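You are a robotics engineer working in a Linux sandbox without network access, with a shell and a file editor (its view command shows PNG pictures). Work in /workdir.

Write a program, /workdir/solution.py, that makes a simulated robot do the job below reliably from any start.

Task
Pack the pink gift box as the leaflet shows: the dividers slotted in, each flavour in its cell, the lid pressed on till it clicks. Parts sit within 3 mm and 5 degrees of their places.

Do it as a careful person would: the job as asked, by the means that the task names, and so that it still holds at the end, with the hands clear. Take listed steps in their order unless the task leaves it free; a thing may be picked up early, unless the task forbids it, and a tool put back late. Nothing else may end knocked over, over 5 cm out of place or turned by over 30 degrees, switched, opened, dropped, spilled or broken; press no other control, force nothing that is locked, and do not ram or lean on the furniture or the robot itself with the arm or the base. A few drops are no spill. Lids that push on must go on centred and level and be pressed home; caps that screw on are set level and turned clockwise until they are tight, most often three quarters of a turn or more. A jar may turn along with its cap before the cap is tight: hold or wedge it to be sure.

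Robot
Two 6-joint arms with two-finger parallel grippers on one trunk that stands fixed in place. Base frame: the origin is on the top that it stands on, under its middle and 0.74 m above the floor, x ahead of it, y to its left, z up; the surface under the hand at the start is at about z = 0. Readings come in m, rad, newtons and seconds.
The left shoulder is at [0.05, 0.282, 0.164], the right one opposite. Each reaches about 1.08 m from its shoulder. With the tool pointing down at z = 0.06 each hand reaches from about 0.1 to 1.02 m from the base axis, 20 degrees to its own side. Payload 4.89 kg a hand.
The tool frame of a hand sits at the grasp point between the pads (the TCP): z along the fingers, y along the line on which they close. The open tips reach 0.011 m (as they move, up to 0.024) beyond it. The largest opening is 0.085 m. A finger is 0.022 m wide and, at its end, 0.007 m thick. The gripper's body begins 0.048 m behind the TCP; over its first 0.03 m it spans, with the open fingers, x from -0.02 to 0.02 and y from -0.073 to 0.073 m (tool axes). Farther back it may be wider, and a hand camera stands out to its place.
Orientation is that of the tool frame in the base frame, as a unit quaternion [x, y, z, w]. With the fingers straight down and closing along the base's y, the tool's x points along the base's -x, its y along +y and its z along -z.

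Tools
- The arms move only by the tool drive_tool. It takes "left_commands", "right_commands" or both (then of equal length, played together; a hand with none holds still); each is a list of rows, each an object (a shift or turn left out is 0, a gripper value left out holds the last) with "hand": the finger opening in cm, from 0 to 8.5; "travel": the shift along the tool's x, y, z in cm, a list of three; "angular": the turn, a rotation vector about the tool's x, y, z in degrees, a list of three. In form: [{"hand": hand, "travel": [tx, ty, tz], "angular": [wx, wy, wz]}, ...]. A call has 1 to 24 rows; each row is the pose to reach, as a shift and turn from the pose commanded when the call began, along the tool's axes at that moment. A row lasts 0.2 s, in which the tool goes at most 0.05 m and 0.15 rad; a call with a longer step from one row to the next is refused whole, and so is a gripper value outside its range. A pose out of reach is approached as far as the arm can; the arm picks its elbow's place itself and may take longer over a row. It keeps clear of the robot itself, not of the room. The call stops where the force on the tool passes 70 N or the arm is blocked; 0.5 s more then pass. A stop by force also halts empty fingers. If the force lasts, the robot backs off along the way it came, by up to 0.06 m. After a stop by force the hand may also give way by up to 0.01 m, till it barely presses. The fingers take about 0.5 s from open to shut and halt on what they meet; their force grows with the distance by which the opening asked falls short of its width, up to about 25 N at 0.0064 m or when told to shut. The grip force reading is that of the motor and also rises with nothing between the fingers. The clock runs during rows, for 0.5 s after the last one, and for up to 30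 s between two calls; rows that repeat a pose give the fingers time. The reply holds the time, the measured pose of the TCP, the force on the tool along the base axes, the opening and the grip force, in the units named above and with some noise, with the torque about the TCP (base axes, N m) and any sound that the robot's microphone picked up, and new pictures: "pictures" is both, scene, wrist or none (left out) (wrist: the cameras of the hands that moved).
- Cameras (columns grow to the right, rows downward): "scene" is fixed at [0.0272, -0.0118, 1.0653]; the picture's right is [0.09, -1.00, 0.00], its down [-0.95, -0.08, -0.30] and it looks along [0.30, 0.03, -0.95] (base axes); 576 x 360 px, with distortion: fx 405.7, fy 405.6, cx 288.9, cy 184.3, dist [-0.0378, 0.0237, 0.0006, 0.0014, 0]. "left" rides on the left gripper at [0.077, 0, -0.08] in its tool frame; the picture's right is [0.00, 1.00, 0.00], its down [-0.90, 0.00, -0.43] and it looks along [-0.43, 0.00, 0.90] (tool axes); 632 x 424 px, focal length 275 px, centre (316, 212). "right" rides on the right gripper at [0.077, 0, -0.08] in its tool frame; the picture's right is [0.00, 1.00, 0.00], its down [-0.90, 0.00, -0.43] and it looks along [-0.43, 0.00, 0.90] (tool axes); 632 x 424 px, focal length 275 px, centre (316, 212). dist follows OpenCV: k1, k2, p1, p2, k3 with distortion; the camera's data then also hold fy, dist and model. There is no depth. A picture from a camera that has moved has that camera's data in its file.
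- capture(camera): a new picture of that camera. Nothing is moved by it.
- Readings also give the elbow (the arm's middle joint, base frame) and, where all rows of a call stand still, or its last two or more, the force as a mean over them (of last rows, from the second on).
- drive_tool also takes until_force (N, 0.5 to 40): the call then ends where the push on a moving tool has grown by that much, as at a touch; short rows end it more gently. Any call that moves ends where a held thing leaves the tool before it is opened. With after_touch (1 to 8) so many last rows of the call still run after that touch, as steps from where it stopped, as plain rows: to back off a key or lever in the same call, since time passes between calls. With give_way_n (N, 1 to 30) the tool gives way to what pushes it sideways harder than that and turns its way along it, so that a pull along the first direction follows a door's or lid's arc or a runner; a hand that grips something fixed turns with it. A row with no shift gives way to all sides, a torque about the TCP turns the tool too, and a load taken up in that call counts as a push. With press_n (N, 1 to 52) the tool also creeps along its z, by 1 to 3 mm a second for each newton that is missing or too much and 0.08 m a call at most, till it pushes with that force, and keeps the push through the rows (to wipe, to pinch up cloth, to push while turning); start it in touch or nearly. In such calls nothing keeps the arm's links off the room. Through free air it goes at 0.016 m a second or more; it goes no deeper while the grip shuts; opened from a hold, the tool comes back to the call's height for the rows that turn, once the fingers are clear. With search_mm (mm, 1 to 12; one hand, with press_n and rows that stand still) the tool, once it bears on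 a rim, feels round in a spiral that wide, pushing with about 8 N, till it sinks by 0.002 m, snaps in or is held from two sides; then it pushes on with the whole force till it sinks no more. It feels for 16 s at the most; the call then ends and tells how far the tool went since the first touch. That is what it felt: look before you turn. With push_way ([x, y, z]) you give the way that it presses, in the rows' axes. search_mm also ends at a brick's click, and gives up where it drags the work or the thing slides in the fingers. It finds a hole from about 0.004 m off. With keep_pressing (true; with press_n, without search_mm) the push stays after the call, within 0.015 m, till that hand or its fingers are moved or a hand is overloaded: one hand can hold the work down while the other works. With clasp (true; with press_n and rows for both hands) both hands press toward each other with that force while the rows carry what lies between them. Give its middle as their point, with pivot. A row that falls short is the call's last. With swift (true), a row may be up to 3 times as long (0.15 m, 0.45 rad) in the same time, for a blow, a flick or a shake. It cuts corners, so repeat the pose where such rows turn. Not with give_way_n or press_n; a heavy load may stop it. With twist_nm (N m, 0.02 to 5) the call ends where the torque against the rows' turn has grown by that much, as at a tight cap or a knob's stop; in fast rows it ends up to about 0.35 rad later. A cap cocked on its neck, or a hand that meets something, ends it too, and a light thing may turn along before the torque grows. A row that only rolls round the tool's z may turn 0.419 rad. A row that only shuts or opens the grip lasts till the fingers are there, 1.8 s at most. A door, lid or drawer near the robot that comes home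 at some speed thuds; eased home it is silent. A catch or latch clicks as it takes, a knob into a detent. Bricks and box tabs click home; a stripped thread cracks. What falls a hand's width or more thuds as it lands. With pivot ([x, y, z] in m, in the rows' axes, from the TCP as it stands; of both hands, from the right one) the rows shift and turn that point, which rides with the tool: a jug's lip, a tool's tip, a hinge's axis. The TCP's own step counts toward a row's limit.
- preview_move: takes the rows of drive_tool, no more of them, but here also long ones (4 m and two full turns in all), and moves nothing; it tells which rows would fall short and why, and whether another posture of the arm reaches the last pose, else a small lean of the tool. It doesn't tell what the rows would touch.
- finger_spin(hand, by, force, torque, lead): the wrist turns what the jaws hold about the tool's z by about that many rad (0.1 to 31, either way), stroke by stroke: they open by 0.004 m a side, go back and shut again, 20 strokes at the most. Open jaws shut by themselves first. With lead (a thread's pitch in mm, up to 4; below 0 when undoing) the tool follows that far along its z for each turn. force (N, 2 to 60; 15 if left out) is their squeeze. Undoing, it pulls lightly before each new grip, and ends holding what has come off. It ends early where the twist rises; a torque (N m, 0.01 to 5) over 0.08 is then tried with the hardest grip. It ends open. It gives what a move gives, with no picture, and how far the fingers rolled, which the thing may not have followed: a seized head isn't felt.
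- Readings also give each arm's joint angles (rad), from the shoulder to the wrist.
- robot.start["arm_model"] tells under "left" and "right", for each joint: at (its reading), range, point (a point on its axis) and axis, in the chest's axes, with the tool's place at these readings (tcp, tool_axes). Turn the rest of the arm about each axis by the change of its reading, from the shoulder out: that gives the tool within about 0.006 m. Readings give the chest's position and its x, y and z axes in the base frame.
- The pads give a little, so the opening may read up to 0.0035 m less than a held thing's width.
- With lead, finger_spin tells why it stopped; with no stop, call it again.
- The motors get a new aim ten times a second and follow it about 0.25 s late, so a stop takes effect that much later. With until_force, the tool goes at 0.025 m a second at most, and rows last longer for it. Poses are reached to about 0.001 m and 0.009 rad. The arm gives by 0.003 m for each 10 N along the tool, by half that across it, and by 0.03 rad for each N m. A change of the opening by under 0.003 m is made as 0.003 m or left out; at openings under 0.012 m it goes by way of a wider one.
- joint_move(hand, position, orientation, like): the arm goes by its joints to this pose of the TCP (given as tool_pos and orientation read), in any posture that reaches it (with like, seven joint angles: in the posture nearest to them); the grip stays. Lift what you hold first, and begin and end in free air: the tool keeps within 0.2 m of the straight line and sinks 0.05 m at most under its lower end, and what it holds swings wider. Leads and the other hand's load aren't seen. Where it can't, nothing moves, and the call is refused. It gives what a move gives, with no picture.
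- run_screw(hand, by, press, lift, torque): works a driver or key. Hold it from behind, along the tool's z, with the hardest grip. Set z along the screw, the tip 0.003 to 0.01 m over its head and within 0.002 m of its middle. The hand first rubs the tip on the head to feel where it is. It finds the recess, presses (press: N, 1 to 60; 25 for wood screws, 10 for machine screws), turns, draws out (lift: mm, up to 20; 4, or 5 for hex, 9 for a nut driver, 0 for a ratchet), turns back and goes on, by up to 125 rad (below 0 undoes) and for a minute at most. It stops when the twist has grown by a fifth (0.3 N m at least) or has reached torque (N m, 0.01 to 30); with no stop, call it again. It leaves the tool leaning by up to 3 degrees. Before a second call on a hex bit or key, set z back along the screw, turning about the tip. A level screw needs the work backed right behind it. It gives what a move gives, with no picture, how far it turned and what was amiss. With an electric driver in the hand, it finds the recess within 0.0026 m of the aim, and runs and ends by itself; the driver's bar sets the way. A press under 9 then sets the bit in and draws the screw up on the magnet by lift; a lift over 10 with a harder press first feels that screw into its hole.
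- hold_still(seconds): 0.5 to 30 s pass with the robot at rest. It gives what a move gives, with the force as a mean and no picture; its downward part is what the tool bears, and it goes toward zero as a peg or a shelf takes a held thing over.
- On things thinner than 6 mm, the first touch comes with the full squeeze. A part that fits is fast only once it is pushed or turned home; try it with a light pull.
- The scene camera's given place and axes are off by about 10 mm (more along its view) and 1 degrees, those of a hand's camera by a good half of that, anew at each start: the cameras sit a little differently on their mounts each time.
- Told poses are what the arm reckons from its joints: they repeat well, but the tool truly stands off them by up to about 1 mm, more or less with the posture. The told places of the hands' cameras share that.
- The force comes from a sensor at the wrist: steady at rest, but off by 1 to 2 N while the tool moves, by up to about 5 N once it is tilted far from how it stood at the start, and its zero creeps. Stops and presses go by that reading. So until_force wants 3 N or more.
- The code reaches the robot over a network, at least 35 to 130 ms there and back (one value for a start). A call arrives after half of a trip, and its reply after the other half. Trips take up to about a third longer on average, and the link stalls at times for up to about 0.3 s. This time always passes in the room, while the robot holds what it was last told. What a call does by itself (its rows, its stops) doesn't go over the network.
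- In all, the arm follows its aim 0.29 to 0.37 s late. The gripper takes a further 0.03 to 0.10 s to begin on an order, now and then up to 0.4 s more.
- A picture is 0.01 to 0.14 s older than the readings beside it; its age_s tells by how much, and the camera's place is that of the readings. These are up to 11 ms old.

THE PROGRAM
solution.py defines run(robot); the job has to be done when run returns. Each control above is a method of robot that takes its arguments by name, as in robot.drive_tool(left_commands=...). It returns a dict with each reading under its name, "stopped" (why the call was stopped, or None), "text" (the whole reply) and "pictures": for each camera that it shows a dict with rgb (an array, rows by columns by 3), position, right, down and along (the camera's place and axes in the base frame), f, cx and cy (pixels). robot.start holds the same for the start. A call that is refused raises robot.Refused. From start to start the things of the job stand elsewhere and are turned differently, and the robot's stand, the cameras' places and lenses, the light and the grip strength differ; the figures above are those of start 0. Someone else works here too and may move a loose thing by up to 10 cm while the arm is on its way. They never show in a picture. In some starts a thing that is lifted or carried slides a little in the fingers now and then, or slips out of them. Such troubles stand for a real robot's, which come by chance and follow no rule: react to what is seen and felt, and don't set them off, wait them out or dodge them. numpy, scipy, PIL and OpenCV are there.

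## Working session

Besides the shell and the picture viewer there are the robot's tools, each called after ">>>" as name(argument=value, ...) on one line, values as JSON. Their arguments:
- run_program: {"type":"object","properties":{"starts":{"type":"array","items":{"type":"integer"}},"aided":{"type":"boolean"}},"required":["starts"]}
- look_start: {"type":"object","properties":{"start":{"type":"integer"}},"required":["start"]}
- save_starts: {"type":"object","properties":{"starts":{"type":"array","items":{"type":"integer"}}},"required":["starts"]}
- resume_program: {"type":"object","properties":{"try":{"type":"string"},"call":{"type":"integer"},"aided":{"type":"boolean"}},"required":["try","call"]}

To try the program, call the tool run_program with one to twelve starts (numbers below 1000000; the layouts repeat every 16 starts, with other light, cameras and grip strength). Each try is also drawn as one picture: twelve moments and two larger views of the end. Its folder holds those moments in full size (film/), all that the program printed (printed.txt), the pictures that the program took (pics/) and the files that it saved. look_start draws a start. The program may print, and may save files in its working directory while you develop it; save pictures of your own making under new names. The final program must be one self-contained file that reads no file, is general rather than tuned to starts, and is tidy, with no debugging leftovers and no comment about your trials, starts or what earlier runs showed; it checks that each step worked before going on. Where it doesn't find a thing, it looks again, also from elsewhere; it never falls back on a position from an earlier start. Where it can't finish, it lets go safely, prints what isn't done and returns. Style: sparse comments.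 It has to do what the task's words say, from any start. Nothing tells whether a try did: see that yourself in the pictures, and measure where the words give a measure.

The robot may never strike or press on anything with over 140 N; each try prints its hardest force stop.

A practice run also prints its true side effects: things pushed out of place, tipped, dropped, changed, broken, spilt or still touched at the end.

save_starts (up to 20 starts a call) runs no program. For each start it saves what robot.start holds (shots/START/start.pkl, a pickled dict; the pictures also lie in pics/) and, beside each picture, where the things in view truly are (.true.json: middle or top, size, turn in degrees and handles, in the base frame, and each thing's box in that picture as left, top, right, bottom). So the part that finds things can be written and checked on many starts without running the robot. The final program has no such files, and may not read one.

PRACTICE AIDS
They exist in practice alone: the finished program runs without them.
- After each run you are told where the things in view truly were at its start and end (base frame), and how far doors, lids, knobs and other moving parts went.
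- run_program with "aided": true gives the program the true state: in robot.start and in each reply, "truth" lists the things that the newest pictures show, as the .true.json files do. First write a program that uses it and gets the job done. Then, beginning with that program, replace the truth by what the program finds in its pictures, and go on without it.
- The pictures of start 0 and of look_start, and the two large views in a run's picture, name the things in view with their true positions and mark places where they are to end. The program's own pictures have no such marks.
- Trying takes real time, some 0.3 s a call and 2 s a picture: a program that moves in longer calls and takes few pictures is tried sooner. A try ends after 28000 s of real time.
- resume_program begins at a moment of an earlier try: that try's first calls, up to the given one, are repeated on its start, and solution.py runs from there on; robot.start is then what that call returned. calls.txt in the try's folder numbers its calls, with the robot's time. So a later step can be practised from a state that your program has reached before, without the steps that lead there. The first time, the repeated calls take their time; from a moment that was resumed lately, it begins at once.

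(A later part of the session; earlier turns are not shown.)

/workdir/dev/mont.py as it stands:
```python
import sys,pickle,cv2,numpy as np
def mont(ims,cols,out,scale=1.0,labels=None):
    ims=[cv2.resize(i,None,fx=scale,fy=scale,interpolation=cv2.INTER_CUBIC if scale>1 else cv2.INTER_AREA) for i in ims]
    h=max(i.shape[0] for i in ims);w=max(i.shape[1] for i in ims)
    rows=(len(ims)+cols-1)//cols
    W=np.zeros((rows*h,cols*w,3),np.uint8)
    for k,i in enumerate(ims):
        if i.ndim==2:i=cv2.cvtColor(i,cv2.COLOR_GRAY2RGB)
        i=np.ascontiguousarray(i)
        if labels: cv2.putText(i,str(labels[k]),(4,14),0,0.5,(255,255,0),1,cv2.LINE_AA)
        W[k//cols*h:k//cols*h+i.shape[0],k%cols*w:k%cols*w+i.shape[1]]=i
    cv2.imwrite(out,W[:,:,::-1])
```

View /workdir/pics/c.png

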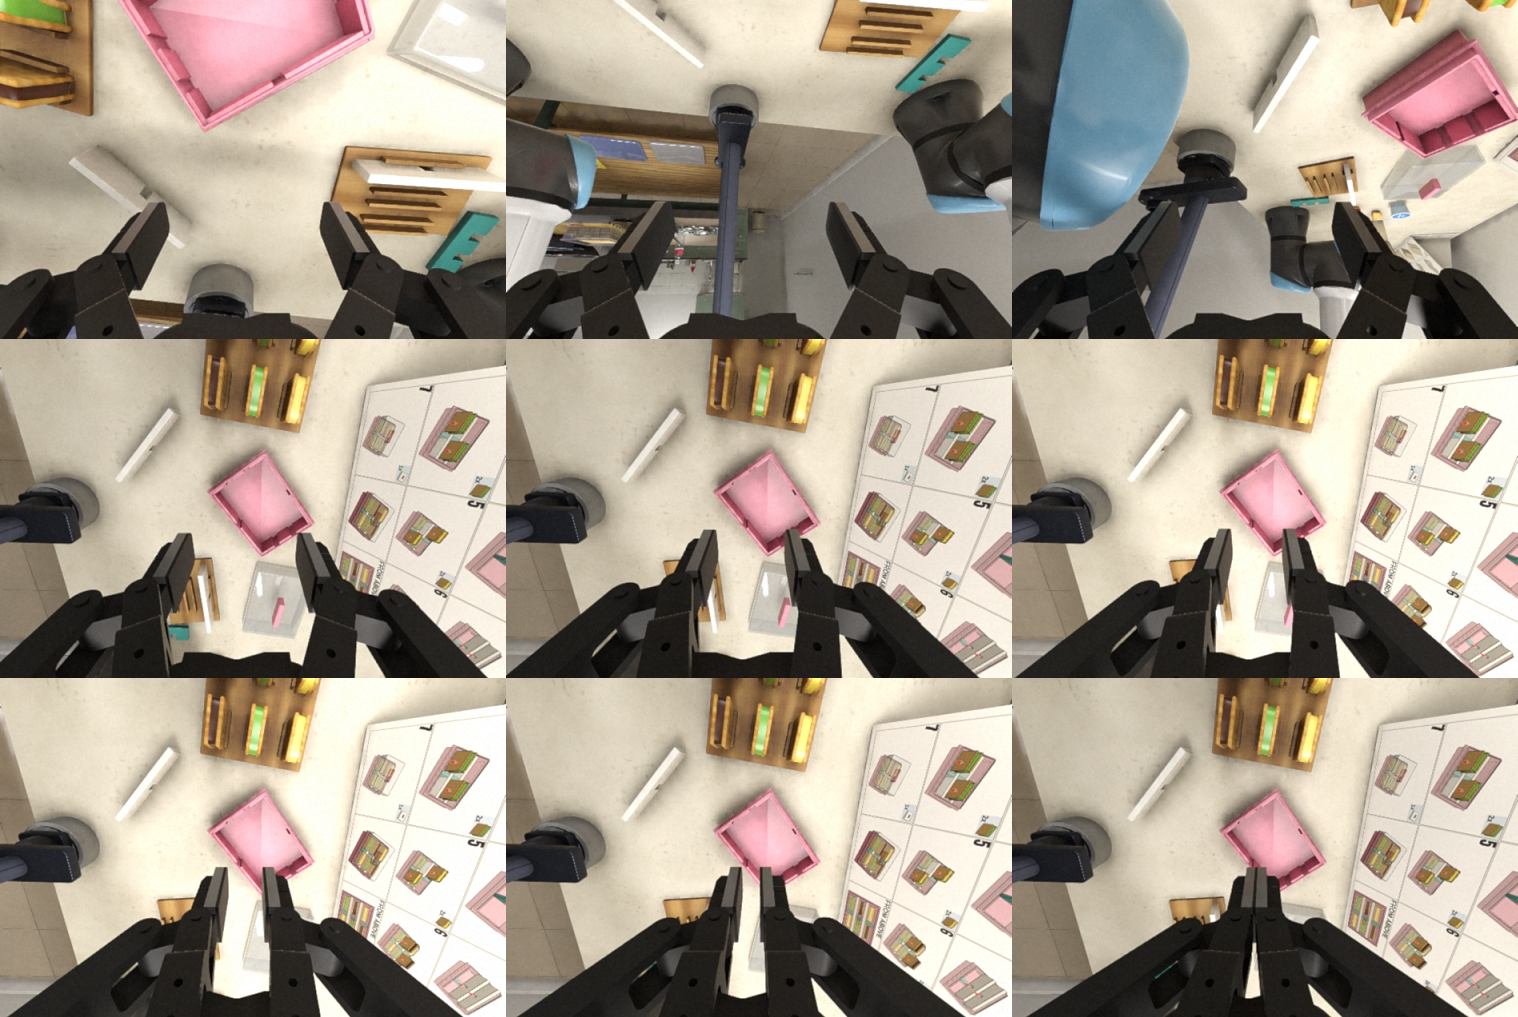

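```bash
mkdir -p /workdir/src; cd /workdir/src; cat > a_head.py <<'E'
"""Packs the pink gift box: teal divider, white dividers, crackers by flavour, lid."""
import itertools

import cv2
import numpy as np
from scipy import ndimage
from scipy.spatial.transform import Rotation

X, Y, Z = np.eye(3)


class Trouble(Exception):
    """A step could not be done."""


def spin(axis, angle):
    return Rotation.from_rotvec(np.asarray(axis, float) * angle).as_matrix()


def pose(position=(0, 0, 0), axes=np.eye(3)):
    out = np.eye(4)
    out[:3, :3], out[:3, 3] = axes, position
    return out


def shift(x=0.0, y=0.0, z=0.0):
    return pose((x, y, z))


def turn(axis, angle):
    return pose(axes=spin(axis, angle))


def upright(position, yaw):
    return pose(position, spin(Z, yaw))


def pointing_down(position, yaw, lean=0.0):
    return upright(position, yaw) @ turn(Y, np.pi + lean)


def inverse(frame):
    return pose(-frame[:3, :3].T @ frame[:3, 3], frame[:3, :3].T)


def apply(frame, points):
    return np.asarray(points) @ frame[:3, :3].T + frame[:3, 3]


def yaw_of(frame):
    return np.arctan2(frame[1, 0], frame[0, 0])


def rotvec(frame):
    return Rotation.from_matrix(frame[:3, :3]).as_rotvec()


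def norm(vectors):
    return np.linalg.norm(vectors, axis=-1)


def unit(vectors):
    return vectors / np.maximum(norm(vectors), 1e-12)[..., None]


def gap(a, b):
    """Distance and angle between two frames."""
    return norm(a[:3, 3] - b[:3, 3]), norm(rotvec(inverse(a) @ b))


def blend(a, b, share):
    return pose(a[:3, 3] + share * (b[:3, 3] - a[:3, 3]), a[:3, :3] @ spin(rotvec(inverse(a) @ b), share))


E
cat > d_arm.py <<'E'
# ---------------------------------------------------------------- arms

UPPER_ARM, FOREARM, WRIST, HAND = 0.425, 0.392, 0.1, 0.242
SHOULDER_OFFSET, WRIST_OFFSET = 0.138, 0.134


def block(frame, half, radius=0.0):
    return inverse(frame), np.asarray(half, float), radius


def capsule(a, b, radius):
    a, b = np.asarray(a, float), np.asarray(b, float)
    along = unit(b - a)
    across = unit(np.cross(along, [0.3, 0.5, 0.8]))
    return block(pose((a + b) / 2, np.c_[along, across, np.cross(along, across)]), (norm(b - a) / 2, 0, 0), radius)


def distance(points, obstacle):
    into, half, radius = obstacle
    over = np.abs(apply(into, points)) - half
    return norm(np.maximum(over, 0)) + np.minimum(over.max(-1), 0) - radius


MAST = [capsule((0, 0, -0.02), (0, 0, 0.03), 0.046),
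        block(shift(-0.02, 0, 0.1), (0.075, 0.022, 0.012), 0.004),
        capsule((0, 0, 0.08), (-0.25, 0, 0.8), 0.022)]


def hand_spheres(opening):
    """Fingers, linkage, palm and camera as spheres (x, y, z, radius) in the tool frame."""
    half, reach = opening / 2, finger_reach(opening)
    balls = [(0, 0, -0.085, 0.04), (0, 0, -0.13, 0.043), (0, 0, -0.17, 0.043),
             (0.055, 0, -0.105, 0.018), (0.082, 0.008, -0.09, 0.02), (0.082, -0.008, -0.09, 0.02)]
    for side in (-1, 1):
        balls += [(x, side * (half + 0.0038), reach - z, 0.004) for x in (-0.0075, 0, 0.0075) for z in (0.004, 0.012)]
        balls += [(x, side * (half + 0.007), reach - 0.028, 0.008) for x in (-0.005, 0.005)]
        balls += [(0, side * (half + 0.012), reach - 0.052, 0.016), (0, side * (0.042 + 0.3 * half), -0.075, 0.02)]
    return np.array(balls)


def finger_reach(opening):
    """How far the finger tips stand out beyond the grasp point."""
    return 0.0243 - 0.0133 * (max(opening - 0.01, 0) / 0.075) ** 2.2


class Arm:
    def __init__(self, robot, side):
        self.robot, self.side = robot, side
        self.sign = 1 if side == "left" else -1
        model = robot.start["arm_model"][side]
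        self.base = np.array(model["point"][0]) + robot.start["chest position"]
        self.limits = np.abs(np.array(model["range"])[[0, 3, 6], 1]) - 0.05
        self.mount = CAMERA_MOUNT.copy()
        self.calibrated = False
        self.load = np.zeros((0, 4))
        self.read(robot.start)
        self.aim, self.grip = self.tool.copy(), min(self.opening, 0.085)

    def read(self, reply):
        self.reply = reply
        self.tool = pose(reply[self.side + "_tool_pos"], Rotation.from_quat(reply[self.side + "_orientation"]).as_matrix())
        self.opening = reply[self.side + "_opening"]
        self.force = np.array(reply.get(self.side + "_mean force", reply[self.side + "_force"]))

    def wrist_axes(self, position, along):
        offset = position - HAND * along - self.base
        radius = np.maximum(np.hypot(offset[:, 0], offset[:, 1]), WRIST_OFFSET)
        heading = np.arctan2(offset[:, 1], offset[:, 0]) + self.sign * np.arcsin(WRIST_OFFSET / radius)
        ahead = np.stack([np.cos(heading), np.sin(heading), 0 * heading], 1)
        inward = self.sign * np.cross(ahead, Z)
        return heading, ahead, inward, self.sign * unit(np.cross(inward, along))

    def posture(self, tools):
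        """Links as (end, end, radius), the last joint's angle, and whether the joints allow each pose."""
        position, along = tools[:, :3, 3], tools[:, :3, 2]
        heading, ahead, inward, knuckle = self.wrist_axes(position, along)
        hub = position - HAND * along
        wrist = hub - WRIST * knuckle
        forward, rise = np.sum((wrist - self.base) * ahead, 1), wrist[:, 2] - self.base[2]
        cosine = (forward ** 2 + rise ** 2 - UPPER_ARM ** 2 - FOREARM ** 2) / (2 * UPPER_ARM * FOREARM)
        bend = np.arccos(np.clip(cosine, -1, 1))
        lean = np.arctan2(forward, rise) - np.arctan2(FOREARM * np.sin(bend), UPPER_ARM + FOREARM * np.cos(bend))
        elbow = self.base + UPPER_ARM * (np.sin(lean)[:, None] * ahead + np.cos(lean)[:, None] * Z)
        roll = np.arctan2(np.sum(tools[:, :3, 1] * knuckle, 1), -np.sum(tools[:, :3, 0] * knuckle, 1))
        allowed = ((np.abs(np.stack([heading, bend, roll], 1)) < self.limits).all(1) & (bend > 0.2)
                   & (np.abs(np.sum(along * inward, 1)) < 0.93) & (norm((hub - self.base)[:, :2]) > WRIST_OFFSET + 0.02))
        base = self.base + 0 * hub
        links = [(base - 0.16 * Z, base + 0.02 * Z, 0.064),
                 (base + 0.04 * inward, base + 0.16 * inward, 0.062),
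                 (base + SHOULDER_OFFSET * inward, elbow + SHOULDER_OFFSET * inward, 0.052),
                 (elbow + 0.02 * inward, elbow + 0.15 * inward, 0.057),
                 (elbow, wrist - WRIST_OFFSET * inward, 0.04),
                 (wrist - 0.145 * inward, wrist, 0.042),
                 (wrist - 0.01 * knuckle, hub + 0.01 * knuckle, 0.042),
                 (hub - 0.02 * along, hub + 0.09 * along, 0.042)]
        return links, roll, allowed

    def rolled(self, position, along, roll):
        """Tool poses with a given angle of the last joint."""
        knuckle = self.wrist_axes(position, along)[3]
        across = -knuckle * np.cos(roll)[:, None] - np.cross(along, knuckle) * np.sin(roll)[:, None]
        tools = np.tile(np.eye(4), (len(position), 1, 1))
        tools[:, :3] = np.stack([across, np.cross(along, across), along, position], 2)
        return tools

    def as_obstacles(self, tool=None):
        tool = self.aim if tool is None else tool
        links = [capsule(a[0], b[0], radius) for a, b, radius in self.posture(tool[None])[0]]
        return links + [block(tool @ shift(*ball[:3]), (0, 0, 0), ball[3]) for ball in hand_spheres(self.grip)]

    def clearance(self, tools, obstacles, opening=None, load=None):
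        """Least distance to the obstacles and to the arm's own links for each pose; -1 where it is out of reach."""
        tools = np.asarray(tools)
        links, _, allowed = self.posture(tools)
        balls = np.vstack([hand_spheres(self.grip if opening is None else opening), self.load if load is None else load])
        hand = np.einsum("nij,kj->nki", tools[:, :3, :3], balls[:, :3]) + tools[:, None, :3, 3]
        shares = np.linspace(0, 1, 8)[None, :, None]
        chain = [a[:, None] + shares * (b - a)[:, None] for a, b, _ in links[1:]]
        points = np.concatenate(chain + [hand], 1)
        radii = np.r_[np.repeat([link[2] for link in links[1:]], 8), balls[:, 3]]
        least = np.where(allowed, 1.0, -1.0)
        for obstacle in obstacles:
            least = np.minimum(least, (distance(points, obstacle) - radii).min(1))
        for (a, b, radius), first in zip(links[:3] + links[4:5], (40, 40, 40, 56)):
            along, offset = (b - a)[:, None], points[:, first:] - a[:, None]
            share = np.clip(np.sum(offset * along, 2) / np.sum(along * along, 2), 0, 1)
            least = np.minimum(least, (norm(offset - share[..., None] * along) - radius - radii[first:]).min(1))
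        return least

    def sweep(self, a, b):
        """Poses from a to b, along a line or an arc about the arm's base, that keep the last joint in range."""
        ends = np.array([a, b])
        rolls = self.posture(ends)[1]
        share = np.linspace(0, 1, 3 + int(max(gap(a, b)[0] / 0.02, abs(rolls[1] - rolls[0]) / 0.1, gap(a, b)[1] / 0.1)))
        mix = np.c_[1 - share, share]
        position = mix @ ends[:, :3, 3]
        offset = ends[:, :3, 3] - self.base
        bearing = np.arctan2(offset[:, 1], offset[:, 0])
        if abs(bearing[1] - bearing[0]) > 1.0:
            around = np.c_[np.cos(mix @ bearing), np.sin(mix @ bearing)]
            position[:, :2] = self.base[:2] + (mix @ norm(offset[:, :2]))[:, None] * around
        return self.rolled(position, unit(mix @ ends[:, :3, 2]), mix @ rolls)

    def routes(self, goal, obstacles):
        """Clear paths to the goal, the plainest first."""
        start = self.aim
        ends = np.array([start, goal])
        start_room, goal_room = self.clearance(ends, obstacles)
        if goal_room < 0:
            return
        rolls = self.posture(ends)[1]

        def stop(position, share):
            along = unit((1 - share) * start[:3, 2] + share * goal[:3, 2])
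            return self.rolled(np.array([position]), along[None], np.array([rolls @ [1 - share, share]]))[0]

        def raised(tool, height):
            return shift(z=max(0, height - tool[2, 3])) @ tool

        def options():
            yield []
            top = max(start[2, 3], goal[2, 3])
            for height in (top, top + 0.04, top + 0.1, top + 0.18):
                up, over = raised(start, height), raised(goal, height)
                yield [up, over]
                yield [up, stop([0.3, (start[1, 3] + goal[1, 3]) / 2, height], 0.5), over]
                yield [up, stop([0.3, start[1, 3], height], 0), stop([0.3, goal[1, 3], height], 1), over]
            chance = np.random.default_rng(0)
            for _ in range(150):
                yield [stop(end[:3, 3] + chance.uniform([-0.15, -0.15, 0], [0.2, 0.15, 0.2]), share)
                       for end, share in ((start, chance.uniform(0, 0.4)), (goal, chance.uniform(0.6, 1)))]

        for stops in options():
            stops = [start, *stops, goal]
            path = np.concatenate([self.sweep(a, b) for a, b in zip(stops, stops[1:])])
            wanted = np.minimum(0.018, np.minimum(start_room + 0.2 * norm(path[:, :3, 3] - start[:3, 3]),
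                                                  goal_room + 0.2 * norm(path[:, :3, 3] - goal[:3, 3]))) - 0.002
            if (self.clearance(path, obstacles) > wanted).all():
                yield path

    def rows(self, path):
        into = inverse(self.aim)
        return [{"hand": 100 * self.grip, "travel": (100 * (into @ tool)[:3, 3]).tolist(),
                 "angular": np.degrees(rotvec(into @ tool)).tolist()} for tool in path]

    def reaches(self, path):
        """Asks the robot whether it would follow these poses."""
        reply = self.robot.preview_move(**{self.side + "_commands": self.rows(path)})
        return not any("fall short" in key for key in reply)

    def follow(self, path, pace=1.0, rest=0, **options):
        """Drives through the poses; returns False if the arm stopped or fell short."""
        path = [self.aim, *path]
        costs = [max(far / 0.045, angle / 0.135) / pace for far, angle in map(gap, path, path[1:])]
        marks = np.r_[0, np.cumsum(costs) + 1e-9 * np.arange(1, len(path))]
        places = np.interp(np.linspace(0, marks[-1], 1 + max(1, int(np.ceil(marks[-1]))))[1:], marks, np.arange(len(path)))
        steps = [blend(path[int(at)], path[min(int(at) + 1, len(path) - 1)], at % 1) for at in places]
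        steps += steps[-1:] * rest
        while steps:
            now, steps = steps[:21], steps[21:]
            self.read(self.robot.drive_tool(**{self.side + "_commands": self.rows(now)}, **options))
            self.aim = now[-1]
            if self.reply["stopped"] or any("out of reach" in key for key in self.reply):
                self.aim = self.tool.copy()
                return False
        return True

    def set_grip(self, opening):
        self.grip = opening
        self.follow([self.aim], rest=1)

    def travel(self, goal, obstacles):
        for path in itertools.islice(self.routes(goal, obstacles), 6):
            if self.reaches(path[np.linspace(0, len(path) - 1, min(24, len(path))).astype(int)]):
                return self.follow(path, rest=1)
        return False

    def parked(self, heading):
        """A pose up and out of the other arm's way."""
        bearing = self.sign * (heading - 0.25)
        position = self.base + [0.55 * np.cos(bearing), 0.55 * np.sin(bearing), 0.26]
        return self.rolled(position[None], -Z[None], np.zeros(1))[0]


E
cat > ../dev/collect.py <<'E'
import pickle
CAMERA_MOUNT = pose((0.077,0,-0.08), np.c_[[0,1,0],[-0.9018,0,-0.4321],[-0.4321,0,0.9018]])
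LOG=[]; TR={}
def note(rep):
    for t in rep.get('truth',[]):
        if 'size' in t and 'centre' in t: TR[(t['name'],tuple(np.round(t['centre'],2)))]=t
def snap(a,name):
    rep=a.robot.capture(camera=a.side); note(rep)
    p=rep['pictures'][a.side]
    LOG.append(dict(name=name,side=a.side,tool=a.tool.copy(),opening=a.opening,pic=p,q=a.reply[a.side+'_joint angles']))
def get(n): return [t for t in TR.values() if n in t['name']]
def obst(other):
    o=MAST+other.as_obstacles()+[block(shift(0.3,0,-0.5),(2,2,0.5))]
    for t in get('gift box leaflet'):
        F=upright([*t['centre'][:2],0],np.radians(t['yaw']))
        o.append(block(F@shift(0,-0.0965,0)@turn(X,-0.5)@shift(0,0,0.15),(0.21,0.003,0.155)))
    return o
def view(a,o,cam,yaw,name,lean=0.447):
    T=pointing_down((0,0,0),yaw,lean); T[:3,3]=np.array(cam)-T[:3,:3]@CAMERA_MOUNT[:3,3]
    ok=a.travel(T,obst(o)); print(a.side,name,ok)
    if ok: snap(a,name)
def hover(a,o,t,name):
    yaw=np.radians(t['yaw']); top=t['foot_top_z'][1]
    c=[]
    for f in (0,np.pi):
        T=pointing_down([*t['centre'][:2],top+0.08],yaw+f); G=shift(z=-0.08)@T
        cl=a.clearance([T,G],obst(o)[:3]+obst(o)[3:-2]+obst(o)[-1:],0.03).min()
        c.append((cl,f,T,G))
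    print(a.side,name,t['centre'],[round(x[0],3) for x in c],end=' ')
    cl,f,T,G=max(c,key=lambda x:x[0])
    if cl>0 and a.travel(T,obst(o)):
        snap(a,name); print('robot says',a.reaches([G]))
    else: print('no')
def run(robot):
    note(robot.start)
    L,R=Arm(robot,'left'),Arm(robot,'right')
    for a in (L,R): a.follow([shift(z=0.4-a.aim[2,3])@a.aim])
    for a,o in ((R,L),(L,R)):
        s=a.sign
        print('park',o.travel(o.parked(0.9 if o is L else 2.1),obst(a)))
        a.set_grip(0.085)
        view(a,o,(0.33,s*0.2,0.44),0,'survey',0.3)
        view(a,o,(0.32,s*0.12,0.42),-s*2.2,'survey',0.3)
        view(a,o,(0.3,-s*0.08,0.42),-s*1.57,'survey',0.3)
        b=get('pink gift')
        if b:
            b=b[0]
            for k in range(4):
                T=pointing_down([*b['centre'][:2],0.15],np.radians(b['yaw'])+k*np.pi/2)
                if a.travel(T,obst(o)): snap(a,'box')
                else: print('box view',k,'no')
        a.set_grip(0.035)
        for t in get('teal')+get('white')+(get('box lid') if a is R else get('filled')[::2]):
            if 'snack' not in t['name']: hover(a,o,t,t['name'])
        if a is R: a.travel(pointing_down((0.33,-0.25,0.35),0),obst(o))
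    pickle.dump((LOG,list(TR.values())),open('log.pkl','wb'))
E
cd ..; cat src/a_head.py src/d_arm.py dev/collect.py > solution.py; python3 -c "
import pickle,types,numpy as np
exec(open('solution.py').read())
st=pickle.load(open('shots/15/start.pkl','rb'))
r=types.SimpleNamespace(start=st)
for s in ('left','right'):
    a=Arm(r,s); l,roll,ok=a.posture(a.tool[None]); print(roll,ok,l[2][1],st[s+'_elbow'],st[s+'_joint angles'])
    print(np.round(a.rolled(a.tool[None,:3,3],a.tool[None,:3,2],roll)[0]-a.tool,4).max(), a.clearance([a.tool],MAST))
    print(len(next(a.routes(a.parked(2.1),MAST))), a.parked(2.1)[:3,3])
"
```

```text
[0.18726127] [ True] [[0.13541804 0.29363485 0.58607568]] [0.111, 0.4229, 0.586] [-0.187, 0.12, 0.0, 1.574, 1.695, 1.571, -0.187]
0.0 [0.09906368]
48 [-0.09157464  0.94850136  0.4241    ]
[0.23885921] [ True] [[ 0.05963062 -0.27825742  0.58779938]] [0.091, -0.4052, 0.5879] [0.237, 0.079, 0.0, 1.62, 1.696, 1.571, 0.237]
0.0 [0.09906903]
53 [-0.09157464 -0.94890136  0.4241    ]
```

>>> run_program(starts=[1,13], aided=true)

```text
start 1: the program ran to its end; ended at 91 s after 101 calls; force stops 0; side effects: none; picture: runs/005_start1/film.png
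truly, at the start (base frame, m): pink gift box middle [0.358, 0.017, 0.023], turned 128.0 degrees; short teal divider middle [0.149, -0.32, 0.005], turned -1.0 degrees; long white divider middle [0.161, 0.113, 0.02], turned -131.0 degrees; long white divider middle [0.252, -0.196, 0.028], turned -84.0 degrees; pandan filled cracker middle [0.348, 0.293, 0.039], turned -97.0 degrees; vanilla filled cracker middle [0.405, 0.285, 0.039], turned -97.0 degrees; chocolate filled cracker middle [0.29, 0.3, 0.039], turned -97.0 degrees; pandan filled cracker middle [0.336, 0.197, 0.039], turned -97.0 degrees; vanilla filled cracker middle [0.393, 0.19, 0.039], turned -97.0 degrees; chocolate filled cracker middle [0.278, 0.205, 0.039], turned -97.0 degrees; clear gift box lid middle [0.402, -0.205, 0.032], turned -99.0 degrees; gift box leaflet middle [0.617, 0.014, 0.133], turned -89.0 degrees; cracker rack middle [0.342, 0.245, 0.012], turned -97.0 degrees; divider rack middle [0.212, -0.2, 0.01], turned -84.0 degrees
truly, at the end (base frame, m): pink gift box middle [0.358, 0.017, 0.023], turned 128.0 degrees; long white divider middle [0.161, 0.113, 0.02], turned -131.0 degrees; pandan filled cracker middle [0.348, 0.293, 0.039], turned -97.0 degrees; vanilla filled cracker middle [0.405, 0.285, 0.039], turned -97.0 degrees; chocolate filled cracker middle [0.29, 0.3, 0.039], turned -97.0 degrees; pandan filled cracker middle [0.336, 0.197, 0.039], turned -97.0 degrees; vanilla filled cracker middle [0.393, 0.19, 0.039], turned -97.0 degrees; chocolate filled cracker middle [0.278, 0.205, 0.039], turned -97.0 degrees; clear gift box lid middle [0.402, -0.205, 0.032], turned -99.0 degrees; cracker rack middle [0.342, 0.245, 0.012], turned -97.0 degrees; gift box leaflet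 middle [0.617, 0.014, 0.133], turned -89.0 degrees
truly, parts that move: snack box left lid wing turns from 90 (shut) to 0 (open) degrees: 0 at the start, 0 to 0 on the way, 0 at the end
park True
right survey True
right survey True
right survey True
box view 1 no
box view 2 no
right short teal divider [0.149, -0.32, 0.005] [np.float64(-1.0), np.float64(-1.0)] no
right long white divider [0.161, 0.113, 0.02] [np.float64(0.064), np.float64(0.036)] no
right long white divider [0.252, -0.196, 0.028] [np.float64(0.085), np.float64(0.085)] robot says True
right clear gift box lid [0.402, -0.205, 0.032] [np.float64(0.099), np.float64(0.099)] robot says True
park True
left survey True
left survey True
left survey True
box view 0 no
left short teal divider [0.149, -0.32, 0.005] [np.float64(0.009), np.float64(0.009)] no
left long white divider [0.161, 0.113, 0.02] [np.float64(0.096), np.float64(0.036)] robot says True
left long white divider [0.252, -0.196, 0.028] [np.float64(0.099), np.float64(0.099)] robot says True
left pandan filled cracker [0.348, 0.293, 0.039] [np.float64(0.099), np.float64(0.099)] robot says True
left chocolate filled cracker [0.29, 0.3, 0.039] [np.float64(0.073), np.float64(0.073)] robot says True
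left vanilla filled cracker [0.393, 0.19, 0.039] [np.float64(0.099), np.float64(0.099)] robot says True

start 13: the program ran to its end; ended at 79 s after 106 calls; force stops 0; side effects: none; picture: runs/005_start13/film.png
truly, at the start (base frame, m): pink gift box middle [0.136, -0.061, 0.023], turned -95.0 degrees; short teal divider middle [0.157, -0.269, 0.025], turned 25.0 degrees; long white divider middle [0.369, -0.135, 0.02], turned 156.0 degrees; long white divider middle [0.386, -0.021, 0.02], turned -130.0 degrees; pandan filled cracker middle [0.268, 0.208, 0.039], turned -97.0 degrees; vanilla filled cracker middle [0.326, 0.201, 0.039], turned -97.0 degrees; chocolate filled cracker middle [0.211, 0.215, 0.039], turned -97.0 degrees; pandan filled cracker middle [0.257, 0.113, 0.039], turned -97.0 degrees; vanilla filled cracker middle [0.314, 0.106, 0.039], turned -97.0 degrees; chocolate filled cracker middle [0.199, 0.12, 0.039], turned -97.0 degrees; clear gift box lid middle [0.425, -0.277, 0.032], turned -98.0 degrees; gift box leaflet middle [0.615, -0.103, 0.133], turned -89.0 degrees; drink middle [0.395, -0.515, 0.02], turned -90.0 degrees; divider rack middle [0.251, -0.292, 0.01], turned -75.0 degrees
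truly, at the end (base frame, m): pink gift box middle [0.136, -0.061, 0.023], turned -95.0 degrees; short teal divider middle [0.157, -0.269, 0.025], turned 25.0 degrees; long white divider middle [0.369, -0.135, 0.02], turned 156.0 degrees; long white divider middle [0.386, -0.021, 0.02], turned -130.0 degrees; pandan filled cracker middle [0.268, 0.208, 0.039], turned -97.0 degrees; vanilla filled cracker middle [0.326, 0.201, 0.039], turned -97.0 degrees; chocolate filled cracker middle [0.211, 0.215, 0.039], turned -97.0 degrees; pandan filled cracker middle [0.257, 0.113, 0.039], turned -97.0 degrees; vanilla filled cracker middle [0.314, 0.106, 0.039], turned -97.0 degrees; chocolate filled cracker middle [0.199, 0.12, 0.039], turned -97.0 degrees; clear gift box lid middle [0.425, -0.277, 0.032], turned -98.0 degrees; cracker rack middle [0.262, 0.161, 0.012], turned -97.0 degrees; gift box leaflet middle [0.615, -0.103, 0.133], turned -89.0 degrees; divider rack middle [0.251, -0.292, 0.01], turned -75.0 degrees
truly, parts that move: snack box right wall top turns from 90 (shut) to 0 (open) degrees: 90 at the start, 90 to 90 on the way, 90 at the end
park True
right survey True
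right survey True
right survey True
box view 0 no
right short teal divider [0.157, -0.269, 0.025] [np.float64(-1.0), np.float64(-1.0)] no
right long white divider [0.369, -0.135, 0.02] [np.float64(0.099), np.float64(0.099)] robot says True
right long white divider [0.386, -0.021, 0.02] [np.float64(0.099), np.float64(0.099)] no
right clear gift box lid [0.425, -0.277, 0.032] [np.float64(0.081), np.float64(0.081)] no
park True
left survey True
left survey True
left survey True
box view 3 no
left short teal divider [0.157, -0.269, 0.025] [np.float64(0.028), np.float64(0.073)] no
left long white divider [0.369, -0.135, 0.02] [np.float64(0.099), np.float64(0.099)] no
left long white divider [0.386, -0.021, 0.02] [np.float64(0.099), np.float64(0.099)] robot says True
left pandan filled cracker [0.268, 0.208, 0.039] [np.float64(0.099), np.float64(0.099)] robot says True
left chocolate filled cracker [0.211, 0.215, 0.039] [np.float64(0.07), np.float64(0.07)] robot says True
left vanilla filled cracker [0.314, 0.106, 0.039] [np.float64(0.099), np.float64(0.099)] robot says True
```

```bash
cd /workdir; python3 - <<'E'
import re
s=open('src/d_arm.py').read()
s=s.replace('''        into = inverse(self.aim)
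        return [{"hand": 100 * self.grip, "travel": (100 * (into @ tool)[:3, 3]).tolist(),
                 "angular": np.degrees(rotvec(into @ tool)).tolist()} for tool in path]
''','''        rows, last = [], np.zeros(3)
        for step in inverse(self.aim) @ np.asarray(path):
            short = rotvec(step)
            last = min(short, short - 2 * np.pi * unit(short), key=lambda vector: norm(vector - last))
            rows.append({"hand": 100 * self.grip, "travel": (100 * step[:3, 3]).tolist(), "angular": np.degrees(last).tolist()})
        return rows
''')
s=s.replace('''        return not any("fall short" in key for key in reply)
''','''        if any("fall short" in key for key in reply): print("PREVIEW", reply["text"][:220])  #DBG
        return not any("fall short" in key for key in reply)
''')
s=s.replace('''                self.aim = self.tool.copy()
                return False''','''                print("STOP", self.reply["stopped"], [v for k, v in self.reply.items() if "out of reach" in k])  #DBG
                self.aim = self.tool.copy()
                return False''')
open('src/d_arm.py','w').write(s)
s=open('dev/collect.py').read()
s=s.replace("print(a.side,name,ok)","print(a.side,name,ok) if not ok else 0").replace("[round(x[0],3) for x in c]","[float(round(x[0],3)) for x in c]")
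s=s.replace("def run(robot):\n","def run(robot):\n    import sys; sys.stdout=open('out.txt','w',buffering=1)\n")
open('dev/collect.py','w').write(s)
E
cat src/a_head.py src/d_arm.py dev/collect.py > solution.py; python3 -c "
import sys;sys.path.insert(0,'dev')
from mont import *
L,T=pickle.load(open('runs/005_start1/log.pkl','rb'))
mont([l['pic']['rgb'] for l in L],4,'pics/c.png',0.75,[l['side']+' '+l['name'] for l in L])
"
```

```text
(no output)
```

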